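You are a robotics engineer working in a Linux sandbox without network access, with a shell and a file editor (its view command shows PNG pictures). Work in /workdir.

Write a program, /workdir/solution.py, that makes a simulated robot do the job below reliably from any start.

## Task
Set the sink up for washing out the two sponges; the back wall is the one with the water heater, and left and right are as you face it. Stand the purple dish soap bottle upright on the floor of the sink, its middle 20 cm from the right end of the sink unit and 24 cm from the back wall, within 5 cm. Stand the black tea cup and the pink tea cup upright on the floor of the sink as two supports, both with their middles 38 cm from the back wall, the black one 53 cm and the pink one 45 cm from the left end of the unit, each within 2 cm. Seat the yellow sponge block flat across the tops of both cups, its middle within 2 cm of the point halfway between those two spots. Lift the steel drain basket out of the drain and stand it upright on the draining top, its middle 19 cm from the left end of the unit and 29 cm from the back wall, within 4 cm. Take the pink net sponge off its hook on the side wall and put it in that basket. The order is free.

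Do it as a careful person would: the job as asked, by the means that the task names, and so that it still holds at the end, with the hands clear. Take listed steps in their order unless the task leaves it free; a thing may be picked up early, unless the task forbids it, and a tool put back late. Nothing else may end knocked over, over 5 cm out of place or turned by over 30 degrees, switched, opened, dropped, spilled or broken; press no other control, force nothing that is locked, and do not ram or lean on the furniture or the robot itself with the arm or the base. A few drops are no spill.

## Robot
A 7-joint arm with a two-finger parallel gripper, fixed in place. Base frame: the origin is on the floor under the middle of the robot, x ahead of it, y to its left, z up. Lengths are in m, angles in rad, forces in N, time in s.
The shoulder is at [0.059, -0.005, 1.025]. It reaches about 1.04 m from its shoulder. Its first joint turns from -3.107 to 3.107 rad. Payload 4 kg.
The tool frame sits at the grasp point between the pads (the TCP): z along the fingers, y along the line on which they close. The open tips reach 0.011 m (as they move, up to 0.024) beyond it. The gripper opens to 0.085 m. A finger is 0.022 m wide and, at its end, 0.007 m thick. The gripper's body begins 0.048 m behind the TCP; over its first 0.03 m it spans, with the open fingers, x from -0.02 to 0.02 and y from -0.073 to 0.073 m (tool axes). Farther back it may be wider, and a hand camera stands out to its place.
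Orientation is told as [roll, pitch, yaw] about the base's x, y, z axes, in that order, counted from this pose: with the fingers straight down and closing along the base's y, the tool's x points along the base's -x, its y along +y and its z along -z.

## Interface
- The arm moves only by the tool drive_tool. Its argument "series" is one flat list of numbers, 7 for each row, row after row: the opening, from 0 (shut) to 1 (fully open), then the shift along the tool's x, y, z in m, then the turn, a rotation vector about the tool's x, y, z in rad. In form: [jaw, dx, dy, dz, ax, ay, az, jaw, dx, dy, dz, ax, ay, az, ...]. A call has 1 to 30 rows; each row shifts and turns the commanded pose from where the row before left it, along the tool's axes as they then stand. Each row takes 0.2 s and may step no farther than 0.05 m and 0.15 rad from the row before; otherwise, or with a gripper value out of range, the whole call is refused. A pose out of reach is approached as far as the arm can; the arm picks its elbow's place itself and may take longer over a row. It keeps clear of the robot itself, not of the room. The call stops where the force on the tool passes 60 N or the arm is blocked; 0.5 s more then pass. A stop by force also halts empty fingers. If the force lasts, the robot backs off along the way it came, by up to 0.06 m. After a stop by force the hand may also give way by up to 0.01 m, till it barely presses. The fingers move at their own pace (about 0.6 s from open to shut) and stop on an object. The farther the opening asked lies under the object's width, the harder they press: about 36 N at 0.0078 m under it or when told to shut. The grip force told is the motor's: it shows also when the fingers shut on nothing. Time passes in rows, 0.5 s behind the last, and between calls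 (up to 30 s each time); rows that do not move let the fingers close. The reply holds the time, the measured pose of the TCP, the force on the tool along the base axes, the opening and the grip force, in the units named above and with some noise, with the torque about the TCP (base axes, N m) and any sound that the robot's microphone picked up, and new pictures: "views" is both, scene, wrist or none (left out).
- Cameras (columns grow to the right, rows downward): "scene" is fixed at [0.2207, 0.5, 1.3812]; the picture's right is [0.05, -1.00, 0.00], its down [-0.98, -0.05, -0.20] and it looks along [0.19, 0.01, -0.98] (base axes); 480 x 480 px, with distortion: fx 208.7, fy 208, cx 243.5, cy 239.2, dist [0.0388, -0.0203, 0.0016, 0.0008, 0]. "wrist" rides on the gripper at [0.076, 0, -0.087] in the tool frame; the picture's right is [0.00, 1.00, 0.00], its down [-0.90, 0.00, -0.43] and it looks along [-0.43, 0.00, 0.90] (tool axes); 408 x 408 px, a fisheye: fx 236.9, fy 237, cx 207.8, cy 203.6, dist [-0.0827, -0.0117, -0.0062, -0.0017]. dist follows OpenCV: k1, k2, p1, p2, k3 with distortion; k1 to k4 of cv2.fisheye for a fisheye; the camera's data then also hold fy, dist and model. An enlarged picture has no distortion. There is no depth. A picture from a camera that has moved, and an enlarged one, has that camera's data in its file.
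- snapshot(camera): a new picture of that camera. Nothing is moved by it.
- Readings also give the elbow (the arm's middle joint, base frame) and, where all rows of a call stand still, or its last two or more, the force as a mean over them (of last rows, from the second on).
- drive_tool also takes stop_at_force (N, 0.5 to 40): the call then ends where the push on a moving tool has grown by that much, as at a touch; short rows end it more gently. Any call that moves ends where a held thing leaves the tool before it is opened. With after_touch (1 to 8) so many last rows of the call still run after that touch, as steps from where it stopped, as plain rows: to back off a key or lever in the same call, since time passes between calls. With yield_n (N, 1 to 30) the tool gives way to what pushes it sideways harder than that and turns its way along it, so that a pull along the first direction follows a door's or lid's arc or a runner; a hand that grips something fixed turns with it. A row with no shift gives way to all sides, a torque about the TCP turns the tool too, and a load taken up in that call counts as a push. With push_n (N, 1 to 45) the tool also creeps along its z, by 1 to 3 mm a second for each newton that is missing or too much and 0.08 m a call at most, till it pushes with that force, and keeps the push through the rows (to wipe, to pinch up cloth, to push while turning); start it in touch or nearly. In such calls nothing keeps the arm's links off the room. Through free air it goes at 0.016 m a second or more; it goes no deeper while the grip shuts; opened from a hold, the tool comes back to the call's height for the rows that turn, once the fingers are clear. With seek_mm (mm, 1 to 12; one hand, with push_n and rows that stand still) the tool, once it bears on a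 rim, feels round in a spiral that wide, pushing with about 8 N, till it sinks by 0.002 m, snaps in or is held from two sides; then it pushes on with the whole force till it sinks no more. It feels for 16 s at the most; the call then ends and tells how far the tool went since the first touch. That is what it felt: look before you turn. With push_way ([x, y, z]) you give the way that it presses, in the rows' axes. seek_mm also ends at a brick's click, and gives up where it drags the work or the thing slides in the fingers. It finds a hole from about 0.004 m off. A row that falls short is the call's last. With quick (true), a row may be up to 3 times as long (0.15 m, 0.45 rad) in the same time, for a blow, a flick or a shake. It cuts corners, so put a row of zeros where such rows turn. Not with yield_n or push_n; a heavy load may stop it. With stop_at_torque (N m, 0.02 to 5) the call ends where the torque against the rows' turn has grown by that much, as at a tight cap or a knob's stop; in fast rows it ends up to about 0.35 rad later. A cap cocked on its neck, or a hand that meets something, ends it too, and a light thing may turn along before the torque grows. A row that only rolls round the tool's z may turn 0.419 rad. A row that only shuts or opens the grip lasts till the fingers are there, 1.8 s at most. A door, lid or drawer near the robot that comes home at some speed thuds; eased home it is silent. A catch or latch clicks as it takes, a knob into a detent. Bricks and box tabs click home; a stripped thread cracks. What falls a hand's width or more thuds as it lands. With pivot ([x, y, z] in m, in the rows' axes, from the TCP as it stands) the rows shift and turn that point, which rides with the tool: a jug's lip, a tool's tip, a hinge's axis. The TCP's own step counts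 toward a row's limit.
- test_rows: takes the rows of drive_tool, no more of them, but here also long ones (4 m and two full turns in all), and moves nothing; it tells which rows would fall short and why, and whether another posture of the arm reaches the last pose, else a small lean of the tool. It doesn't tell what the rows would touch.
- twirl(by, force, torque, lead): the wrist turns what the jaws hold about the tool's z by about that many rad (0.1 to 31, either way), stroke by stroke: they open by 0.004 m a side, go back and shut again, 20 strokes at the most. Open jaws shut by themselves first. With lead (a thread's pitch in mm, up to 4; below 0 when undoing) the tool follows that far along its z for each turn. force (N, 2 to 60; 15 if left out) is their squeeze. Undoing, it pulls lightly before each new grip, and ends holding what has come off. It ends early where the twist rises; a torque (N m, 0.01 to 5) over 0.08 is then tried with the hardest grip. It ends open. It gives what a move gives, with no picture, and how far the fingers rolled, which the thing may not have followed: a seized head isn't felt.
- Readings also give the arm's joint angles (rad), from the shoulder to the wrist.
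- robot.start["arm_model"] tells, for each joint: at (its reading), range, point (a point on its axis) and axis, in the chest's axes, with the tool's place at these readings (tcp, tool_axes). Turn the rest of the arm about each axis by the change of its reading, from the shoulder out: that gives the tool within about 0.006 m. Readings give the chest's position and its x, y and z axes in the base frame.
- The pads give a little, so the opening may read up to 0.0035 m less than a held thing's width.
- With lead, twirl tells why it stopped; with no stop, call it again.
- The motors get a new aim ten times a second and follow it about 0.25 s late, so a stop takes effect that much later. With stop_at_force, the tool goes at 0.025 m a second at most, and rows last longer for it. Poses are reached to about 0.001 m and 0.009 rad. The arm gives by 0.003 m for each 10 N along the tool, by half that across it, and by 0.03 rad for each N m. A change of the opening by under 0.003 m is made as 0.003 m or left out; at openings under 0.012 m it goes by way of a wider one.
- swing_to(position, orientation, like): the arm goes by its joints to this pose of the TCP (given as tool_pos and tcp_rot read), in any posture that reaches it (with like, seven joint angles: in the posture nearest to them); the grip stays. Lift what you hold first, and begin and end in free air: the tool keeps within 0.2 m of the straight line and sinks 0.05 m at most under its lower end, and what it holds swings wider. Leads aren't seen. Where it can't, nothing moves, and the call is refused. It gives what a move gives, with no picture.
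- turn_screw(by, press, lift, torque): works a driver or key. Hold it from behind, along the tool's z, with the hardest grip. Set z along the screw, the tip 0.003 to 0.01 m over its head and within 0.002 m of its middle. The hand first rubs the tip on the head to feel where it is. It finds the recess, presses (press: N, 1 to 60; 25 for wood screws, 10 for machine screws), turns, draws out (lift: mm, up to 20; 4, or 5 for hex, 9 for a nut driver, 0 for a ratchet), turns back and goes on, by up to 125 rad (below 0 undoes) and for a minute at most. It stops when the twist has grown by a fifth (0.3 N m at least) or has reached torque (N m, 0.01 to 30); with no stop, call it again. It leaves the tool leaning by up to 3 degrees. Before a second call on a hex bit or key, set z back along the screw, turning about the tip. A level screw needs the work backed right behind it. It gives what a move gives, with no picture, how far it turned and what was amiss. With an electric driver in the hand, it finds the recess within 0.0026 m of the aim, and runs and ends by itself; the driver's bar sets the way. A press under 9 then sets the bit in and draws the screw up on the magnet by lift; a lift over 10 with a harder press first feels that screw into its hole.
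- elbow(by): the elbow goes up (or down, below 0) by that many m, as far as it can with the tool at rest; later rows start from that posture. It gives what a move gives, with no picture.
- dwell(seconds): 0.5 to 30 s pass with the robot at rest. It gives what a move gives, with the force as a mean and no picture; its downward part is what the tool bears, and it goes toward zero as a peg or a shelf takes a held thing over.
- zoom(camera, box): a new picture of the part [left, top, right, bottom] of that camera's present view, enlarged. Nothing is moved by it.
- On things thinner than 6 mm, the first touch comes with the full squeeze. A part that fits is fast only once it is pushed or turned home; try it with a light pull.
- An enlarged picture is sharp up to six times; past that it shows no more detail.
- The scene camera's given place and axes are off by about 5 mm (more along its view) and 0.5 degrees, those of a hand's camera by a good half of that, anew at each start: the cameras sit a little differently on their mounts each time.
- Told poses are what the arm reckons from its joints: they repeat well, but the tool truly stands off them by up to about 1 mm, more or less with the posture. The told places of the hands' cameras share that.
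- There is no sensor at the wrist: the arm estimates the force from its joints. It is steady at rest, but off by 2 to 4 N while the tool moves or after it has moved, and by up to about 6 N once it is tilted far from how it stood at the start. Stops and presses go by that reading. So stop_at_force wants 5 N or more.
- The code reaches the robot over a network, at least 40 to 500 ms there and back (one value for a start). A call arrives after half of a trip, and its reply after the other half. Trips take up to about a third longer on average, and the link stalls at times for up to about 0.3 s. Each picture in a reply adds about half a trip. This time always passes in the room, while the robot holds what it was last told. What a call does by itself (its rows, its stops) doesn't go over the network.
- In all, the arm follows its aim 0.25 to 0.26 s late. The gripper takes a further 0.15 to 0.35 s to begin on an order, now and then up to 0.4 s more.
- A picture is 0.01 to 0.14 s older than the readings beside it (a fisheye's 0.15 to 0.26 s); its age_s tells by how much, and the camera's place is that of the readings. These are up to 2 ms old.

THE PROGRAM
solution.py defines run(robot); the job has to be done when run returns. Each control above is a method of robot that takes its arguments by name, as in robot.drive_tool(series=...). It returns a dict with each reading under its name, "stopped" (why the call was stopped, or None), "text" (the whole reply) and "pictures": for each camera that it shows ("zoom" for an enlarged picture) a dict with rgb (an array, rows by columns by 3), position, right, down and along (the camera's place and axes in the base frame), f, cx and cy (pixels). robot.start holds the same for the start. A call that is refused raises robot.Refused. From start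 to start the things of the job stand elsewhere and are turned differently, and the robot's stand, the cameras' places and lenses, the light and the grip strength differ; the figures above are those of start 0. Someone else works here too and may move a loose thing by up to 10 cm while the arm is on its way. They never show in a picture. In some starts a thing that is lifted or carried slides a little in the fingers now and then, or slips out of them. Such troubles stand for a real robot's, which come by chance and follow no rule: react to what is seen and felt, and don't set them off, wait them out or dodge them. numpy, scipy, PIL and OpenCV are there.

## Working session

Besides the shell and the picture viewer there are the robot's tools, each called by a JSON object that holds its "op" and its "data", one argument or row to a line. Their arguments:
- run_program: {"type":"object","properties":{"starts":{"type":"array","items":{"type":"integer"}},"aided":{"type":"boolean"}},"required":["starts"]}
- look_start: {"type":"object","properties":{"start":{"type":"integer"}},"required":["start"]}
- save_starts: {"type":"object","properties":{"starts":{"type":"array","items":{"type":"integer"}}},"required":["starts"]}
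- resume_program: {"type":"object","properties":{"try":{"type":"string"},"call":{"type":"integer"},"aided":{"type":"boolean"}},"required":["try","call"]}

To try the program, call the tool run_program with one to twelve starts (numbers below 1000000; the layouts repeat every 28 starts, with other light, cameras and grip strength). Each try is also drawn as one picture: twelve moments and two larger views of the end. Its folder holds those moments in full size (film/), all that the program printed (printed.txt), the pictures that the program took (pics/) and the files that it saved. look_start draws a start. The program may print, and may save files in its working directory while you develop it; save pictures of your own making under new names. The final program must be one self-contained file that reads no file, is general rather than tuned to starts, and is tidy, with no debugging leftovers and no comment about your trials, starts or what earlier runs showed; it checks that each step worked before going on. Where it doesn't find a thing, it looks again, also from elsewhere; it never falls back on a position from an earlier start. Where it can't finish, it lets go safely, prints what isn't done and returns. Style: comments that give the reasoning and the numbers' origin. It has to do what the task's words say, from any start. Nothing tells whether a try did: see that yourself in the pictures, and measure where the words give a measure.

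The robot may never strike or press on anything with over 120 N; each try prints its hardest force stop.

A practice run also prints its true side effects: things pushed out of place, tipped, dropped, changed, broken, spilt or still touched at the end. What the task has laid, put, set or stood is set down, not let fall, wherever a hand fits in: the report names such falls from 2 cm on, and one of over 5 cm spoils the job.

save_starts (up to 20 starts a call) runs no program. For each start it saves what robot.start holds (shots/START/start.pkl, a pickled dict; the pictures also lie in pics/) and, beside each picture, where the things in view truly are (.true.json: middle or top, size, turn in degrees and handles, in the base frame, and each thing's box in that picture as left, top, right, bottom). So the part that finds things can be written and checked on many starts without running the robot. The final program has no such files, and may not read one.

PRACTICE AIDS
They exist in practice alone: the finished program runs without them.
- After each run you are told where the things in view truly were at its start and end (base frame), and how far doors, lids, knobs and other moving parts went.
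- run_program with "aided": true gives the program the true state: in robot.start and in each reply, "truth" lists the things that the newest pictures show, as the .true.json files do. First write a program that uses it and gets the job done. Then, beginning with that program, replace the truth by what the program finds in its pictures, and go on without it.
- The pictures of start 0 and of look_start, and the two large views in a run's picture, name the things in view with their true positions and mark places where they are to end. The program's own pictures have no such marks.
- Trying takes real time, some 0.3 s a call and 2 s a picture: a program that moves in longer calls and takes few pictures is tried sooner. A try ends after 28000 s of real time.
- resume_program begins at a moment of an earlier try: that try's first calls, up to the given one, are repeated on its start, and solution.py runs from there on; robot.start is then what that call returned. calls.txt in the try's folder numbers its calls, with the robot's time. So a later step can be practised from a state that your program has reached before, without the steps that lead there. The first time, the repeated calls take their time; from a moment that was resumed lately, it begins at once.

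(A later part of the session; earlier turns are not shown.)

```bash
cd /workdir; cat src/c_things.py
```

```text
# ------------------------------------------------------------------------------------------------
# The loose things
# ------------------------------------------------------------------------------------------------
PALM = 0.030    # a thing that reaches farther behind the TCP meets the links, and the tips curl in


def rings(sections):
    """Points round a shape given as rounded rectangles: (z, half in x, half in y, corner radius)."""
    arc = heading(np.arange(16) * 22.5 + 11.25)
    return np.vstack([arc * c + np.sign(arc) * [a - c, b - c, 0] + z * UP for z, a, b, c in sections])


def hoop(poses, radius, z):
    """Points on a circle round each pose's axis, and the circle's direction at them."""
    out = heading(np.arange(0, 360, 10))
    return placed(poses, out * radius + z * UP), np.cross(UP, out) @ np.swapaxes(poses[..., :3, :3], -1, -2)


def tilt_of(pose):
    return np.degrees(np.arccos(np.clip(pose[..., 2, 2], -1, 1)))


def peaks(values, grid, count):
    """The grid's points where the values have their highest local maxima."""
    tops = (values == ndimage.maximum_filter(values, 7)) & (values > 0.1)
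    return grid[tops][np.argsort(-values[tops])[:count]]


# The ways in which a fit may shift (m) and turn (degrees) a thing, as its first steps.
ON_GROUND = np.array([[0.004, 0, 0, 0, 0, 0], [0, 0.004, 0, 0, 0, 0], [0, 0, 0, 0, 0, 8]])
ON_WALL = np.array([[0, 0.004, 0, 0, 0, 0], [0, 0, 0.004, 0, 0, 0]])


class Thing:
    """A loose thing. Its own frame has the origin in the middle of its foot and z along its axis."""

    sections = ()
    colour, spot = None, None       # the spot is where its foot is to end
    opening, squeeze = 0.085, 0.0   # the fingers' gap to go round it, and the gap asked for to hold it
    soft = False
    supports = ()                   # the things that it is to end on or in
    stances = [turn(X, 0)]          # the ways in which it can stand or lie
    yaws = np.arange(0, 180, 30)    # the turns on the ground that a search tries
    alike = np.array([0, 180])      # the turns about its axis that leave it as it is
    goal_yaws = np.arange(0, 360, 15)

    def __init__(self, name):
        self.name, self.pose, self.lost = name, None, True
        self.points = rings(self.sections)
        self.height, *self.half, self.corner = np.max(self.sections, 0)

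    @property
    def middle(self):
        return self.middle_of(self.pose)

    def middle_of(self, poses):
        return poses[..., :3, 3] + poses[..., :3, 2] * self.height / 2

    def distance(self, points):
        local = (points - self.middle) @ self.pose[:3, :3]
        return past_corner(outside(local, self.half, self.corner),
                           np.abs(local[..., 2]) - self.height / 2)

    def at_spot(self, within):
        return norm(self.pose[:3, 3] - self.spot) < within and tilt_of(self.pose) < 10

    def goals(self):
        return shift(self.spot) @ turn(UP, self.goal_yaws)

    def lies(self):
        return tilt_of(self.pose) > 45

    def rests(self):
        """Its poses on level ground, with its middle over the origin."""
        poses = np.array(self.stances) @ shift(-UP * self.height / 2)
        return shift(-placed(poses, self.points)[..., 2].min(1)[:, None] * UP) @ poses

    def nearest_rest(self, pose):
        rests = (self.rests()[:, None] @ turn(UP, self.alike)).reshape(-1, 4, 4)
        return rests[np.argmax(np.round(rests[:, 2, :3] @ pose[2, :3], 6))]

    def at_rest(self, pose, level=None):
        """The pose that it settles in when it is let go in this one."""
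        rest, middle = self.nearest_rest(pose), self.middle_of(pose)
        if level is None:
            bottom = placed(pose, self.points)[:, 2].min()
            level = min([DRAIN_SEAT_Z, *(z for z, _ in self.grounds(middle))], key=lambda z: abs(z - bottom))
        return shift([*middle[:2], level]) @ turn(UP, bearing((pose @ inv(rest))[:3, 0])) @ rest

    def way_off(self):
        """The shifts that free it, if lifting it straight up does not."""
        return []

    def moves_left(self, poses):
        """How many more moves it will need from each of these poses: two if it lies there."""
        away = norm(poses[..., :3, 3] - self.spot) > 0.07
        return np.where(tilt_of(poses) > 45, 2, away)

    # ---- Finding it ---------------------------------------------------------------------------
    def cover(self, view):
        """The outlines between which it hides what is behind it."""
        return [view.outline(placed(self.pose, self.points), [0.003])[0][0]]

    def tone(self, view, pose):
        """An image of what sets it off from the steel."""
        return view.colours[self.colour]

    def cues(self, view, poses):
        """Its colour has to be just inside its outline and not just outside."""
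        rims, _ = view.outline(placed(poses, self.points), [-0.009, -0.002, 0.009, 0.002])
        return [view.contrast(self.tone(view, poses[0]), rims[:, :2], rims[:, 2:])]

    def score(self, view, poses):
        """The mean of its cues over the points seen, lowered where only a few of them are seen."""
        value, seen = np.mean([[part.reshape(len(poses), -1).mean(1) for part in cue]
                               for cue in self.cues(view, poses)], 0)
        return value / (seen + 0.15)

    def promise(self, view, grid, stance):
        """How likely each point of a level grid is to be its middle."""
        return cv2.GaussianBlur(view.sample(self.tone(view, stance) * view.clear, grid), (0, 0), 6)

    def grounds(self, points):
        """The levels that it may rest on, each with those of the points where it would fit."""
        r = min(self.half)
        fits = (norm(points[..., :2] - DRAIN) > DRAIN_RADIUS + r) & (points[..., 0] < RIGHT_END - r)
        return [(TOP_Z, fits & (inside_bowl(points) < 0)), (FLOOR_Z, fits & (inside_bowl(points) > r))]

    def guesses(self, view):
        """Groups of poses that are worth a closer look, each with the ways of its fit."""
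        grid = plane_grid([(LEFT_END + RIGHT_END) / 2, 0, 0], [0.48, 0.24], 0.003)
        # Only a thing that was seen and then lost may have fallen over.
        rests = self.rests()[:1] if self.pose is None else self.rests() if self.lost else [self.nearest_rest(self.pose)]
        for rest in rests:
            yaws, reach = (self.yaws, 1) if tilt_of(rest) < 45 else (np.arange(0, 180, 15), 3)
            for level, there in self.grounds(grid):
                feet = grid + UP * level
                promise = self.promise(view, feet + self.middle_of(rest), rest)
                for foot in peaks(promise * there, feet, 4):
                    spots = self.near(shift(foot), 2 * ON_GROUND, reach)
                    yield (spots[:, None] @ turn(UP, yaws) @ rest).reshape(-1, 4, 4), ON_GROUND

    def near(self, pose, ways, reach):
        """Poses round this one, up to so many first steps of the first two ways from it."""
        return shift(plane_grid(np.zeros(3), reach, 1)[..., :2].reshape(-1, 2) @ ways[:2, :3]) @ pose

    def fit(self, view, guesses, ways):
        """The pose near the best of the guesses that the view bears out best, and its score."""
        start = guesses[self.score(view, guesses).argmax()]
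        middle = shift(self.middle_of(start))

        def moved(amounts):
            twists = amounts @ ways
            return shift(twists[..., :3]) @ middle @ turn(twists[..., 3:]) @ inv(middle) @ start

        amounts, score = climb(lambda rows: self.score(view, moved(rows)), np.ones(len(ways)), 3)
        return moved(amounts), score

    def sightings(self, view):
        """The fits of all guesses, the one round its last known pose first."""
        groups = list(self.guesses(view))
        if self.pose is not None:
            groups.insert(0, (self.near(self.pose, ON_GROUND, 3), ON_GROUND))
        fits = [self.fit(view, *group) for group in groups]
        for pose in [pose for pose, _ in fits if tilt_of(pose) > 45]:
            middle = shift(self.middle_of(pose))    # what lies may as well lie the other way round
            other_way = middle @ turn(UP, 180) @ inv(middle) @ pose
            fits.append(self.fit(view, self.near(other_way, ON_GROUND, 3), ON_GROUND))
        return [(pose, score) for pose, score in fits if self.possible(pose)]

    def possible(self, pose):
        """A fit may have slid off the draining top and out over the bowl."""
        points = placed(pose, self.points)
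        return abs(points[:, 2].min() - TOP_Z) > 0.003 or inside_bowl(points.mean(0)) < 0.005

    def find(self, view):
        """Its pose if the view shows it, else None.

        A thing scores 0.5 to 0.85 in plain view, and reflections and the like reach 0.44, and more
        in the plainer shape of a thing that lies. Less is enough where it was last. Unless it is
        lost it is within the 10 cm that it may be moved.
        """
        best, least = None, 0.47
        for pose, score in self.sightings(view):
            way = np.inf if self.pose is None else norm(self.middle_of(pose) - self.middle)
            expected = way < 0.025 or pose[2, 3] < FLOOR_Z - 0.05      # the latter is in the drain
            score += 0.14 if expected else -0.11 * (tilt_of(pose) > 45)
            if score > least and (self.lost or way < 0.13):
                best, least = pose, score
        if best is None or self.lost:
            return best
        # Of the poses that look alike, the one nearest to the last keeps a chosen grip valid.
        alike = best @ turn(UP, self.alike)
        return alike[np.argmax(alike[:, :3, 0] @ self.pose[:3, 0])]

    def imprint(self, view, grid):
        """What it looks like on a grid, and where that is seen. Shadows leave its colour as it is."""
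        return view.sample(view.colours[self.colour], grid) - 0.5, view.sample(view.clear, grid)


def lying_grips(heights, side, short, width):
    """Grips for a thing that has fallen over: across its axis, leaning to either end or aside."""
    pitches = (55, 70, 85, 100, -55, -75, -90, -110)
    for height, pitch, aside in itertools.product(heights, pitches, (0, -20, 20)):
        yield backed(hand_pose(UP * height, side + aside, pitch), short), width, abs(aside) / 40


def deep_grip(top, half_length, side, pitch, short):
    """The hand, stopping short of a thing's axis, as far down as the near edge of its top allows."""
    a = np.radians(abs(pitch))
    depth = (PALM + short - half_length * np.sin(a)) / np.cos(a)
    return backed(hand_pose(UP * (top - depth), side, pitch), short)


class Bottle(Thing):
    sections = [(0, 0.020, 0.011, 0.004), (0.008, 0.028, 0.019, 0.011), (0.143, 0.028, 0.019, 0.011),
                (0.152, 0.020, 0.011, 0.004), (0.189, 0.006, 0.006, 0.006)]
    colour, spot = "purple", BOTTLE_SPOT
    stances = [turn(X, 0), turn(X, 90), turn(Y, 90)]

    def cues(self, view, poses):
        """As for the others, but for the body alone and where the white cap does not hide it."""
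        body = self.points[self.points[:, 2] < 0.16]
        rims, _ = view.outline(placed(poses, body), [-0.006, -0.002, 0.006, 0.002])
        value, seen = view.contrast(view.colours[self.colour], rims[:, :2], rims[:, 2:])
        sight, cap = rims[:, :2] - view.position, placed(poses, UP[None] * 0.165)[:, None] - view.position
        free = norm(np.cross(sight, cap)) > 0.018 * norm(sight)
        return [(value * free, seen * (0.3 + 0.7 * free))]

    def grips(self):
        """By the body rather than the cap, which leaves it room to slide."""
        for side, (length, width) in zip((0, 90, 180, 270), 2 * [self.half, self.half[::-1]]):
            if self.lies():
                yield from lying_grips((0.115, 0.07), side, 0.012, 2 * width)
                continue
            for pitch, reluctance in ((40, 0), (55, 0.1)):
                yield deep_grip(0.155, length, side, pitch, 0.012), 2 * width, reluctance

    def done(self):
        return self.at_spot(0.03)


class Round(Thing):
    """A thing without a colour of its own, found by its rim."""

    def promise(self, view, grid, stance):
        rims = grid + UP * self.height / 2
        return outline_votes(edges_on_grid(view, rims)[0], circle(self.corner - 0.002), 0.003)

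    def imprint(self, view, grid):
        edges, seen = edges_on_grid(view, grid)
        return edges, seen * (norm(grid - grid.mean((0, 1))) < self.corner + 0.005)


class Cup(Round):
    sections = [(0, 0.024, 0.024, 0.024), (0.02, 0.029, 0.029, 0.029), (0.078, 0.0325, 0.0325, 0.0325)]
    stances = [turn(X, 0), turn(X, 86.5)]
    yaws, alike = np.zeros(1), np.arange(360)

    def __init__(self, name, spot, pink):
        super().__init__(name)
        self.spot, self.pink = spot, pink

    def tone(self, view, pose):
        """That of its outside, which is all that shows of a cup that lies."""
        return view.red / 0.08 if self.pink else (np.median(view.light) - view.light) / 0.25

    def promise(self, view, grid, stance):
        if tilt_of(stance) < 45:
            return super().promise(view, grid, stance)
        tone = view.sample(self.tone(view, stance) * view.clear, grid)
        return cv2.GaussianBlur(tone, (0, 0), 6) - cv2.GaussianBlur(tone, (0, 0), 15)

    def cues(self, view, poses):
        """Inside, both cups are a warmer grey than the steel and grow darker with depth. The pink
        one's rim is lighter and redder than that, the black one's darker."""
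        rims, way = view.outline(placed(poses, self.points), [0, -0.003, 0.003])
        outline = view.trace(rims[:, 0], way)
        if tilt_of(poses[0]) > 45:
            return [outline, view.contrast(self.tone(view, poses[0]), rims[:, 1], rims[:, 2])]
        deep, inner, rim, around = (hoop(poses, r, self.height)[0] for r in (0.02, 0.0255, 0.0305, 0.039))
        light, red = view.light / 0.15, view.red / 0.04
        cues = [outline, view.trace(*hoop(poses, self.corner, self.height)), view.contrast(light, inner, deep)]
        if self.pink:
            return [*cues, view.contrast(light, rim, inner), *2 * [view.contrast(red, rim, inner)]]
        return [*cues, view.contrast(red, inner, around), *2 * [view.contrast(light, inner, rim)]]

    def sightings(self, view):
        """The cups have one shape, so a fit counts only if the other's colours suit it worse."""
        twin = Cup("twin", None, not self.pink)
        return [(pose, score) for pose, score in super().sightings(view)
                if score > twin.score(view, pose[None])[0]]

    def grips(self):
        """At a pitch of 25 the camera looks straight into the cup."""
        if self.lies():
            for side in bearing(self.pose[2]) + np.array([0, 180]):
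                yield from lying_grips([0.057], side, 0.008, 0.063)
            return
        for side in range(0, 360, 15):
            for pitch, reluctance in ((25, 0), (10, 0.3), (40, 0.2)):
                yield deep_grip(self.height, self.corner, side, pitch, 0.004), 0.063, reluctance

    def done(self):
        return self.at_spot(0.009)


class Basket(Round):
    """Its x runs along the bail, a wire that spans the basket just over the rim."""

    sections = [(0, 0.048, 0.048, 0.048), (0.07, 0.06, 0.06, 0.06), (0.076, 0.046, 0.002, 0.002)]
    spot, opening = BASKET_SPOT, 0.03
    yaws = np.arange(0, 180, 6)
    goal_yaws = np.array([60, 75, 240, 255])    # so the hand with the net has room over the bowl

    def cues(self, view, poses):
        """The wire is brighter than what is on either side of it."""
        wire = np.outer(np.linspace(-0.042, 0.042, 24), X) + UP * (self.height - 0.001)
        return [view.trace(*hoop(poses, 0.06, 0.07)),
                *(view.contrast(view.light / 0.5, placed(poses, wire), placed(poses, wire + side * Y))
                  for side in (-0.005, 0.005))]

    def cover(self, view):
        return [*super().cover(view), hoop(self.pose, 0.058, 0.07)[0]]

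    def guesses(self, view):
        yield from super().guesses(view)
        slack = plane_grid([*DRAIN, DRAIN_SEAT_Z], 0.006, 0.003).reshape(-1, 1, 3)
        yield (shift(slack) @ turn(UP, self.yaws)).reshape(-1, 4, 4), ON_GROUND

    def grips(self):
        """The hand rolls about the wire to keep off the heater's outlet above the drain."""
        for side in (0, 180):
            for roll in (-21, 0, 21):
                yield backed(hand_pose(UP * self.height, side, 0.0, roll), 0.006), 0.0036, 0

    def done(self):
        return self.at_spot(0.025)


class Net(Thing):
    """The net sponge, a pillow. Its x is its thickness and its z points to the ring."""

    sections = [(0, 0.003, 0.023, 0.003), (0.015, 0.010, 0.029, 0.010), (0.04, 0.017, 0.034, 0.012),
                (0.092, 0.017, 0.034, 0.012), (0.106, 0.015, 0.023, 0.012), (0.12, 0.004, 0.005, 0.004)]
    colour, spot, squeeze, soft = "pink", BASKET_SPOT, 0.038, True
    stances = [turn(Y, 90), turn(Y, 0)]

    def __init__(self, name, basket):
        super().__init__(name)
        self.supports = [basket]

    def tone(self, view, pose):
        """Where it lies, its reflection beside it is as pink as itself, but a third as bright."""
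        pink = super().tone(view, pose)
        lights = view.light[pink * view.clear > 0.9]
        if tilt_of(pose) < 45 or not lights.size:
            return pink
        return pink * ramp(view.light - np.percentile(lights, 90), -0.9, -0.55)

    def guesses(self, view):
        """On its hook it hangs flat before the right wall, its middle 2.3 cm from the unit's end.
        A level view tells its height there; the steep ones from close by then tell the rest."""
        yield from super().guesses(view)
        wall = plane_grid(np.zeros(3), 0.3, 0.003)[..., [2, 0, 1]] + [RIGHT_END - 0.023, 0, TOP_Z + 0.4]
        for middle in peaks(self.promise(view, wall, np.eye(4)), wall, 2):
            sight = middle - view.position
            if self.lost and sight[0] > 0.85 * norm(sight):
                yield self.near(shift(middle - UP * self.height / 2), ON_WALL, 4), ON_WALL

    def possible(self, pose):
        """It stays upright only on its hook or in the basket."""
        if tilt_of(pose) > 45:
            return super().possible(pose)
        foot, basket = pose[:3, 3], self.supports[0]
        return foot[2] > TOP_Z + 0.14 or (basket.pose is not None and basket.distance(foot) < 0.005)

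    def hangs(self):
        return self.middle[2] > TOP_Z + 0.2

    def way_off(self):
        """Up till the ring is slack, then out and up along the hook's rising end."""
        steps = [(0, 0.006), (0.008, 0.008), (0.018, 0.014), (0.05, 0.014)]
        return [[-out, 0, up] for out, up in steps] if self.hangs() else []

    def grips(self):
        """Above what will be inside the basket, and pitched so that the camera misses the hook."""
        for side in (0, 180):
            if self.lies():
                yield from lying_grips((0.086, 0.06), side, 0.012, 0.04)
            else:
                yield backed(hand_pose(UP * 0.088, side, 60.0), 0.007), 0.04, 0

    def goals(self):
        """Upright in either half of the basket, beside the bail."""
        halves = turn(UP, np.array([90, 270]))[:, None] @ shift([0.026, 0, 0.006])
        return (self.supports[0].pose @ halves @ turn(UP, np.array([0, 180]))).reshape(-1, 4, 4)

    def done(self):
        if self.supports[0].lost:
            return False
        offset = self.middle - self.supports[0].pose[:3, 3]
        return norm(offset[:2]) < 0.045 and 0 < offset[2] < 0.078


class Block(Thing):
    sections = [(0, 0.049, 0.030, 0.004), (0.03, 0.049, 0.030, 0.004)]
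    colour, squeeze, soft = "yellow", 0.044, True
    goal_yaws = np.array([0, 180])

    def __init__(self, name, cups):
        super().__init__(name)
        self.supports = cups
        self.spot = (BLACK_SPOT + PINK_SPOT) / 2 + UP * cups[0].height

    def grounds(self, points):
        return [*super().grounds(points), (self.spot[2], norm((points - self.spot)[..., :2]) < 0.05)]

    def grips(self):
        """Across its width, with the tips just clear of what it lies on."""
        for side in (0, 180):
            for pitch, reluctance in ((0, 0), (20, 0.1), (-20, 0.3), (40, 0.5)):
                yield hand_pose(UP * 0.025, side, pitch), 0.044, reluctance

    def done(self):
        return self.at_spot(0.011) and abs(self.pose[1, 0]) < 0.25


class Hold:
    """A thing in the fingers. Its looks right after the grip tell later how far it has slid."""

    def __init__(self, thing, hand, view):
        self.thing = thing
        self.pose = self.first_pose = inv(hand) @ thing.pose        # in the tool frame
        # The camera sees little more than its top, which is some 2 cm over the TCP at the most.
        level = min(placed(thing.pose, thing.points)[:, 2].max(), hand[2, 3] + 0.022)
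        grid = plane_grid([*thing.middle[:2], level], 0.06, 0.0008)
        self.grid, self.imprint = placed(inv(hand), grid), thing.imprint(view, grid)

    @property
    def slide(self):
        return norm(self.pose[:3, 3] - self.first_pose[:3, 3])

    def update(self, hand, view):
        """Finds the slide, down or along the pads, that makes it look most as it did."""
        ways, (first, first_seen) = np.array([-UP, np.cross(hand[:3, 1], UP)]), self.imprint

        def likeness(slide):
            now, seen = self.thing.imprint(view, placed(hand, self.grid) + slide @ ways)
            a, b = (image.ravel() * (seen * first_seen).ravel() for image in (first, now))
            return np.vdot(a, b).real / (norm(a) * norm(b) + 1e-9) - (slide[0] < 0)

        start = max(np.outer(np.arange(0, 0.05, 0.002), [1, 0]), key=likeness)
        change, _ = climb(lambda rows: np.array([likeness(start + r) for r in rows]), [0.002, 0.001], 1)
        self.pose = shift((start + change) @ ways @ hand[:3, :3]) @ self.first_pose
```

```bash
cd /workdir; cat src/b_view.py; cat dev/shim.py; cat dev/rep.py
```

```text
# ------------------------------------------------------------------------------------------------
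# Pictures
# ------------------------------------------------------------------------------------------------
class View:
    """A picture with its camera placed in a working frame (a pose in the base frame)."""

    def __init__(self, picture, frame, gap=None):
        """gap is the gripper's opening if the picture is the hand camera's, else None."""
        self.picture, self.gap = picture, gap
        self.position = (picture["position"] - frame[:3, 3]) @ frame[:3, :3]
        self.axes = np.array([picture[k] for k in ("right", "down", "along")]) @ frame[:3, :3]
        self.focal = np.array([picture["f"], picture.get("fy", picture["f"])])
        self.centre = np.array([picture["cx"], picture["cy"]])
        self.fisheye = picture.get("model") == "fisheye"
        self.dist = np.array(picture.get("dist", np.zeros(5)), float)
        rgb = cv2.GaussianBlur(picture["rgb"].astype(np.float32), (0, 0), 0.7)
        self.clear = self._clear_pixels(rgb.shape[:2])
        clear = self.clear > 0
        # Logarithms make edges and colours independent of brightness; the 10 tames dark grain.
        self.log = np.log(rgb + 10)
        # Steel and tiles are grey and fill most of any picture, so the median is the colour cast.
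        chroma = self.log[..., [0, 2]] - self.log[..., [1]]
        self.red, blue = np.moveaxis(chroma - np.median(chroma[clear], 0), -1, 0)
        self.light, self.edges = self.log.mean(-1), edges_of(self.log, clear)
        # The bottle's blue is 0.6, the block's -0.52 and the net's red 0.3. Reflections in the
        # steel mostly have less than half of that; the wooden floor is red too, but lacks blue.
        self.colours = {"purple": ramp(blue, 0.18, 0.4), "yellow": ramp(-blue, 0.2, 0.42),
                        "pink": ramp(self.red, 0.1, 0.22) * (np.abs(blue - 0.07) < 0.17)}

    def _clear_pixels(self, shape):
        """1 where the picture shows the room well, 0 on the gripper and outside the lens's circle."""
        clear = np.ones(shape, np.float32)
        if self.fisheye:
            rows, cols = np.indices(shape)
            clear *= ramp(np.hypot(cols - self.centre[0], rows - self.centre[1]), 222, 175)
            # One half of the gripper's outline in this camera, with a margin for the camera's
            # mounting; the finger moves 1930 px for each metre that it closes.
            x = 1930 * self.gap / 2
            half = [(0, 334), (x - 32, 334), (x - 10, 280), (x - 10, 226), (x + 26, 226),
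                    (x + 56, 274), (205, 274), (205, 408), (0, 408)]
            for side in (-1, 1):
                outline = [(self.centre[0] + side * max(a, 0), b) for a, b in half]
                cv2.fillPoly(clear, [np.int32(outline)], 0)
        return clear

    def project(self, points):
        """Pixels (column, row) of points; far off the picture for those outside the lens's field."""
        x, y, z = np.moveaxis((points - self.position) @ self.axes.T, -1, 0)
        r = np.hypot(x, y) + 1e-9
        angle, k = np.arctan2(r, z), self.dist
        if self.fisheye:
            t = np.minimum(angle, 1.25)
            scale = t * np.polyval([*k[::-1], 1], t * t) / r
            flat = np.stack([x * scale, y * scale], -1)
        else:
            s = np.tan(np.minimum(angle, 1.05))
            a, b = x * s / r, y * s / r
            scale = np.polyval([k[4], k[1], k[0], 1], s * s)
            flat = np.stack([a * scale + 2 * k[2] * a * b + k[3] * (s * s + 2 * a * a),
                             b * scale + 2 * k[3] * a * b + k[2] * (s * s + 2 * b * b)], -1)
        return flat * self.focal + self.centre

    def sample(self, image, points):
        """The image's values where the points show; 0 off the picture."""
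        return looked_up(image, self.project(points))

    def sees(self, points, pixels):
        """1 for points that are in the clear part of the picture and not behind the bowl's rim."""
        sight = points - self.position
        level = self.position + sight * (TOP_Z - self.position[2]) / np.minimum(sight[..., 2:], -1e-6)
        hidden = (points[..., 2] < min(TOP_Z, self.position[2]) - 0.02) & (inside_bowl(level) < 0)
        return looked_up(self.clear, pixels) * (~hidden | (self.position[2] < TOP_Z))

    def contrast(self, image, here, there):
        """A cue: by how much, up to 1, the image is higher here than there, and which are seen."""
        a, b = self.project(here), self.project(there)
        seen = self.sees(here, a) * looked_up(self.clear, b)
        return np.clip(looked_up(image, a) - looked_up(image, b), -1, 1) * seen, seen

    def trace(self, points, tangents):
        """A cue: how well, up to 1, an edge runs along a curve at its points, and which are seen."""
        pixels = self.project(points)
        way = (self.project(points + 0.001 * tangents) - pixels) @ [1, 1j]
        seen = self.sees(points, pixels)
        found = looked_up(self.edges.real, pixels) + 1j * looked_up(self.edges.imag, pixels)
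        return -(found * np.exp(-2j * np.angle(way))).real * seen, seen

    def outline(self, points, offsets):
        """The outlines of convex bodies (..., n, 3) as seen from here, widened by each of the
        offsets: points in space (..., offset, 48, 3), and the outline's direction at them."""
        middle = points.mean(-2, keepdims=True)
        sight = middle - self.position
        distance = norm(sight)[..., None]
        across = np.cross(sight, self.axes[0])
        axes = np.concatenate([across, np.cross(sight, across), sight], -2)
        axes /= norm(axes)[..., None]
        local = (points - self.position) @ np.swapaxes(axes, -1, -2)
        flat = local[..., :2] * distance / np.maximum(local[..., 2:], 0.01)
        # In each direction the outline is where the first of the body's tangents is met.
        normals, rays = (heading(np.arange(n) * 360 / n)[:, :2] for n in (96, 48))
        slant = np.maximum(rays @ normals.T, 1e-3)
        lengths = (flat @ normals.T).max(-2)[..., None, :] / slant
        outward = normals[lengths.argmin(-1)]
        rim = (lengths.min(-1)[..., None] * rays)[..., None, :, :]
        rim = rim + np.reshape(offsets, (-1, 1, 1)) * outward[..., None, :, :]
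        return (middle[..., None, :, :] + rim @ axes[..., None, :2, :],
                (outward[..., ::-1] * [-1, 1]) @ axes[..., :2, :])

    def without(self, things):
        """This view with what those things cover left out."""
        view = copy.copy(self)
        view.clear = self.clear.copy()
        for thing in things:
            if (thing.middle - self.position) @ self.axes[2] > 0.03:
                cv2.fillPoly(view.clear, [np.int32(self.project(c)) for c in thing.cover(self)], 0)
        return view


def ramp(values, low, high):
    return np.clip((values - low) / (high - low), 0, 1)


def looked_up(image, pixels):
    rows = pixels.reshape(-1, *pixels.shape[-2:]).astype(np.float32)
    values = [cv2.remap(np.asarray(image, np.float32), rows[i:i + 30000], None, cv2.INTER_LINEAR)
              for i in range(0, len(rows), 30000)]      # OpenCV takes no more rows at once
    return np.concatenate(values).reshape(*pixels.shape[:-1], *image.shape[2:])


def plane_grid(middle, half, step):
    """A level grid of points around middle: rows run along y, columns along x."""
    nx, ny = np.round(np.broadcast_to(half, 2) / step).astype(int)
    x, y = np.meshgrid(np.arange(-nx, nx + 1) * step, np.arange(-ny, ny + 1) * step)
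    return np.stack([x, y, 0 * x], -1) + middle


def edges_of(log_image, seen):
    """An image's edges as complex numbers with twice the angle of their normal.

    So light-to-dark and dark-to-light count alike: on steel either may show. The size saturates
    at 1, so that one highlight cannot outvote a whole faint outline.
    """
    gy, gx = np.gradient(log_image, axis=(0, 1))
    power = (gx * gx + gy * gy).mean(-1)
    faint = 2 * np.median(power[seen]) + 1e-4 if seen.any() else 1
    return ((gx + 1j * gy) ** 2).mean(-1) / (power + faint) * seen


def edges_on_grid(view, grid):
    """The edges of the picture as laid onto a level grid, and where the grid is in view."""
    seen = ndimage.binary_erosion(view.sample(view.clear > 0, grid) > 0.99, iterations=2)
    return edges_of(cv2.GaussianBlur(view.sample(view.log, grid), (0, 0), 0.9), seen), 1.0 * seen


def circle(radius, middle=(0, 0), count=72):
    """Points on a circle and the angles of its normals there."""
    angles = np.arange(count) * 360 / count
    return heading(angles)[:, :2] * radius + middle, angles


def outline_votes(edges, outline, step):
    """For each grid point, the mean agreement of the edges with the outline laid there."""
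    points, normals = outline
    reach = int(np.abs(points).max() / step) + 2
    kernel = np.zeros((2 * reach + 1,) * 2, complex)
    cells = tuple(np.round(points[:, ::-1] / step).astype(int).T + reach)
    np.add.at(kernel, cells, np.exp(2j * np.radians(normals)) / len(points))
    return sum(cv2.filter2D(np.float32(part(edges)), -1, np.float32(part(kernel)),
                            borderType=cv2.BORDER_CONSTANT) for part in (np.real, np.imag))


def climb(score, steps, halvings=4):
    """Pattern search from 0 for the numbers with the highest score, which takes rows of them."""
    count = len(steps)
    pairs = [np.eye(count)[i] + s * np.eye(count)[j] for i in range(count) for j in range(i) for s in (-1, 1)]
    moves = np.array([*np.eye(count), *pairs]) * steps
    moves, best = np.vstack([np.zeros(count), moves, -moves]), np.zeros(count)
    for _ in range(halvings + 1):
        for _ in range(12):
            values = score(best + moves)
            best = best + moves[values.argmax()]
            if values.argmax() == 0:
                break
        moves = moves / 2
    return best, values.max()


# ------------------------------------------------------------------------------------------------
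# Finding the sink unit
# ------------------------------------------------------------------------------------------------
def sink_outlines(yaw):
    """Outlines of the unit turned by yaw: the bowl's rim with the front edge, and the drain."""
    straight = BOWL_HALF - BOWL_CORNER
    arcs, normals = circle(BOWL_CORNER, count=68)
    points, normals = [arcs + np.sign(arcs) * straight], [normals]
    along, across = (np.arange(-h, h, 0.01) for h in straight)
    for y, xs in ((BOWL_HALF[1], along), (-BOWL_HALF[1], along),
                  (FRONT_EDGE, np.arange(LEFT_END, RIGHT_END, 0.015))):
        points.append(np.column_stack([xs, 0 * xs + y]))
        normals.append(0 * xs + 90)
    for x in (BOWL_HALF[0], -BOWL_HALF[0]):
        points.append(np.column_stack([0 * across + x, across]))
        normals.append(0 * across)
    spin = turn(UP, yaw)[:2, :2]
    return [(p @ spin.T, n + yaw) for p, n in ((np.vstack(points), np.hstack(normals)),
                                               circle(FLANGE_RADIUS, DRAIN))]


# Each outline's level and weight: the rim is the longer one, the drain tells front from back.
SINK_LEVELS, SINK_WEIGHTS = (TOP_Z, FLOOR_Z), (0.7, 0.3)


def guess_sink(views):
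    """The unit's pose, to a centimetre or two, from views in the base frame."""
    step = 0.008
    grids = [plane_grid(UP * z, 1.3, step) for z in SINK_LEVELS]    # the arm's reach and more
    edges = [sum(edges_on_grid(view, grid)[0] for view in views) for grid in grids]
    guesses = []
    for yaw in range(0, 360, 2):
        votes = sum(w * outline_votes(e, o, step) for w, e, o in zip(SINK_WEIGHTS, edges, sink_outlines(yaw)))
        votes[grids[0] @ heading(yaw + 90) < -FRONT_EDGE] = 0       # the robot stands in front of it
        cell = np.unravel_index(votes.argmax(), votes.shape)
        guesses.append((votes[cell], shift(grids[0][cell] * [1, 1, 0]) @ turn(UP, yaw)))
    return max(guesses, key=lambda guess: guess[0])[1]


def fit_sink(view):
    """The unit's pose in a view's frame that is nearly the unit's, and how well it fits (0 to 1)."""
    def poses(rows):
        return shift(rows * [1, 1, 0]) @ turn(UP, rows[..., 2])

    def score(rows):
        total, frames = 0, poses(rows)
        for weight, z, (points, normals) in zip(SINK_WEIGHTS, SINK_LEVELS, sink_outlines(0)):
            points = placed(frames, np.column_stack([points, np.full(len(points), z)]))
            total += weight * view.trace(points, heading(normals + 90 + rows[:, 2:]))[0].mean(1)
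        return total

    rows = (plane_grid(np.zeros(3), 0.021, 0.003) + np.arange(-4, 5).reshape(-1, 1, 1, 1) * UP).reshape(-1, 3)
    start = rows[score(rows).argmax()]
    change, value = climb(lambda changes: score(start + changes), [0.002, 0.002, 0.5], 2)
    return poses(start + change), value


# ==== development shim ====
import builtins, pickle, traceback, time as _time
np.set_printoptions(precision=4, suppress=True, linewidth=220)
_out = open('out.txt', 'w')
def note(*x): builtins.print(*x, file=_out, flush=True)
def print(*x): builtins.print(*x); note('>>>>', *x)
_G = dict(log=[], truth={}, tag='start', true_frame=None, job=None)
_NAMES = {'soap bottle': 'dish soap bottle', 'pink cup': 'tea cup', 'black cup': 'tea cup', 'drain basket': 'drain basket', 'net sponge': 'net sponge', 'yellow sponge': 'kitchen sponge'}
def true_poses(name, truth, F):
    out = []
    for t in truth or []:
        if t['name'] != _NAMES[name]: continue
        c = placed(inv(F), np.array([t['centre']]))[0]; yaw0 = bearing(F[:3, 0])
        if 'corners' in t:
            k = np.array(t['corners']); e = k[1] - k[0] if norm(k[1] - k[0]) > norm(k[2] - k[1]) else k[2] - k[1]
            P = shift(c - UP * .015) @ turn(UP, bearing(e) - yaw0)
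        else:
            yaw = 0 if 'cup' in name else t['yaw'] - yaw0
            z = t['foot_top_z'][0] + (.002 if 'net' in name else 0)
            if 'net' in name and z > 1.05: c = c + [.005, 0, 0]
            P = shift([c[0], c[1], z]) @ turn(UP, yaw)
        out.append((P, t))
    return out
class _Robot:
    def __init__(s, r): s.r = r; s.start = r.start; s.Refused = r.Refused; s.n = 0
    def __getattr__(s, k):
        def call(**kw):
            r = getattr(s.r, k)(**kw); s.n += 1; job = _G['job']; a = job.arm
            if k in ('snapshot', 'zoom'):
                p = dict(list(r['pictures'].values())[0])
                _G['log'].append(dict(picture=p, gap=a.gap, frame=a.frame, true_frame=_G['true_frame'], hand=a.hand, truth=r.get('truth'), tag=_G['tag'], call=s.n,
                    held=job.hold.thing.name if job.hold else None, in_hand=job.hold and job.hold.pose, poses={t.name: t.pose for t in job.things}))
                _G['truth'] = r.get('truth'); note('  #%d look %d' % (s.n, len(_G['log']) - 1), _G['tag'])
                if job.hold and r.get('truth'):
                    for P, t in true_poses(job.hold.thing.name, r['truth'], a.frame):
                        if norm(P[:3, 3] - a.hand[:3, 3]) < .2: note('      held truth: centre-tcp', placed(inv(a.frame), np.array([t['centre']]))[0] - a.hand[:3, 3], 'tilt', t.get('tilt'), 'yaw', t.get('yaw'), t.get('foot_top_z'))
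            elif 'tool_pos' in r:
                old = a.reply; a.reply = r
                note('  #%d %s t=%.0f' % (s.n, k, r['time_s']), hand_numbers(a.hand).round(3), 'gap', r['finger_gap'], r['grasp_force'], 'F', np.round(r['wrist_force'], 1), 'q', np.round(r['joint angles'], 1), 'el %.2f' % ((placed(inv(a.frame), np.array([r['elbow']]))[0] - a.shoulder) @ heading(bearing(backed(a.hand, .31)[:3, 3] - a.shoulder) + 90)), (r['stopped'] or '')[:70], *[l for l in r['text'].split('\n') if 'sound' in l or 'heard' in l])
                E = placed(inv(a.frame), np.array([r['elbow']]))[0]; W = backed(a.hand, .31)[:3, 3]
                c = (room_distance(E + np.linspace(0, 1, 8)[:, None] * (W - E)) - .05).min()
                if c < .06 and a.frame[0, 3]: note('      ARM NEAR %.3f' % c, 'elbow', E.round(2), 'wrist', W.round(2))
                a.reply = old
            return r
        return call
def _wrap(cls, name):
    f = getattr(cls, name)
    def g(self, *a, **k):
        who = next((x.name for x in a if isinstance(x, Thing)), self.hold.thing.name if getattr(self, 'hold', None) else '')
        old = _G['tag']; _G['tag'] = name + ':' + who; note(name, who)
        try: return f(self, *a, **k)
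        finally: _G['tag'] = old
    setattr(cls, name, g)
for _n in ('survey', 'move', 'pick', 'close_in', 'lift', 'carry', 'set_down', 'let_go', 'search', 'put_aside', 'check_supports', 'find_unit'):
    if hasattr(Job, _n): _wrap(Job, _n)
_loc = Job.locate
def _locate(self, thing, view, slack=0.0):
    _G['scores'] = []; ok = _loc(self, thing, view, slack); sc = _G['scores']; err = ''
    if ok and _G['truth'] and _G['true_frame'] is not None:
        W = inv(_G['true_frame']) @ self.arm.frame @ thing.pose
        c = [P for P, t in true_poses(thing.name, _G['truth'], _G['true_frame'])]
        if c:
            P = min(c, key=lambda P: norm((P - W)[:3, 3])); e = (W - P)[:3, 3] * 1000
            err = 'err %s %.0f%s' % (e.round(), 0 if 'cup' in thing.name else (bearing(W[:3, 0]) - bearing(P[:3, 0]) + 90) % 180 - 90, ' BIGERR' if norm(e) > 25 else '')
        else: err = 'NOT IN TRUTH'
    if ok or not slack or max(sc, default=0) > .3:
        note('   %s %s' % ('at' if ok else 'unseen', thing.name), *([thing.pose[:3, 3].round(3), bearing(thing.pose[:3, 0]).round(), 'tilt %.0f' % tilt_of(thing.pose)] if ok else []), 'scores', np.round(sc[:1], 2), np.round(sorted(sc[1:])[::-1][:3], 2), err)
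    return ok
Job.locate = _locate
_si = Thing.sightings
def _sightings(self, view):
    r = _si(self, view); _G['scores'] = [x[1] for x in r]; return r
Thing.sightings = _sightings
_up = Hold.update
def _update(self, hand, view):
    _up(self, hand, view); note('   slide', (hand[:3, :3] @ (self.pose - self.first_pose)[:3, 3] * 1000).round())
Hold.update = _update
_fs = fit_sink
def fit_sink(view):
    r = _fs(view); F = _G['job'].arm.frame @ r[0]; note('   sink score %.2f' % r[1], F[:2, 3], bearing(F[:3, 0]).round(2), 'err', None if _G['true_frame'] is None else ((inv(_G['true_frame']) @ F)[:2, 3] * 1000).round()); return r
def run(robot):
    r = _Robot(robot); job = _G['job'] = Job(r)
    b = [t for t in robot.start.get('truth') or [] if t['name'] == 'sink bowl']
    if b: _G['true_frame'] = shift([*b[0]['top'][:2], 0]) @ turn(UP, -45)
    t0 = _time.process_time()
    try:
        if 'before_run' in globals(): before_run(job)
        else: job.run()
    except Exception:
        print(traceback.format_exc()[-900:])
    finally:
        note('cpu', _time.process_time() - t0); pickle.dump(_G['log'], open('log.pkl', 'wb'))
import sys,glob,re,pickle,numpy as np
for f in sorted(glob.glob('/workdir/runs/%s*/out.txt'%sys.argv[1]),key=lambda f:(f.split('/')[-2][:3],int(f.split('/')[-2].split('start')[1]))):
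    L=open(f).read().split('\n'); print('==',f.split('/')[-2], [l for l in L if l.startswith('cpu')][0][:7], 'swings',sum('swing_to' in l for l in L),'elbow',sum(' elbow t' in l for l in L),'searches',sum(l.startswith('search') for l in L),'close_ins',sum(l.startswith('close_in') for l in L),
      'max el %.2f'%max(abs(float(x)) for l in L for x in re.findall(r' el (\S+)',l) if 'swing' not in l), [l.split('score')[1][:5]+l.split('err')[1] for l in L if 'sink score' in l][-1])
    tag=''
    for i,l in enumerate(L):
        if l and not l.startswith(' ') and not l.startswith('>'): tag=l
        if 'ARM NEAR' in l or 'BIGERR' in l or 'NOT IN TRUTH' in l or l.startswith('>>>>') or 'blocked' in l or ('unseen' in l and not tag.startswith('survey') and not tag.startswith('search')) or 'sound' in l: print('  ',i+1,tag[:22],'|',re.sub(r'gap.* q \[.*?\]','',l.strip())[:130])
    if len(sys.argv)>2:
        for i,l in enumerate(L):
            if re.search(sys.argv[2],l): print('  ',i+1,l.strip()[:150])
```

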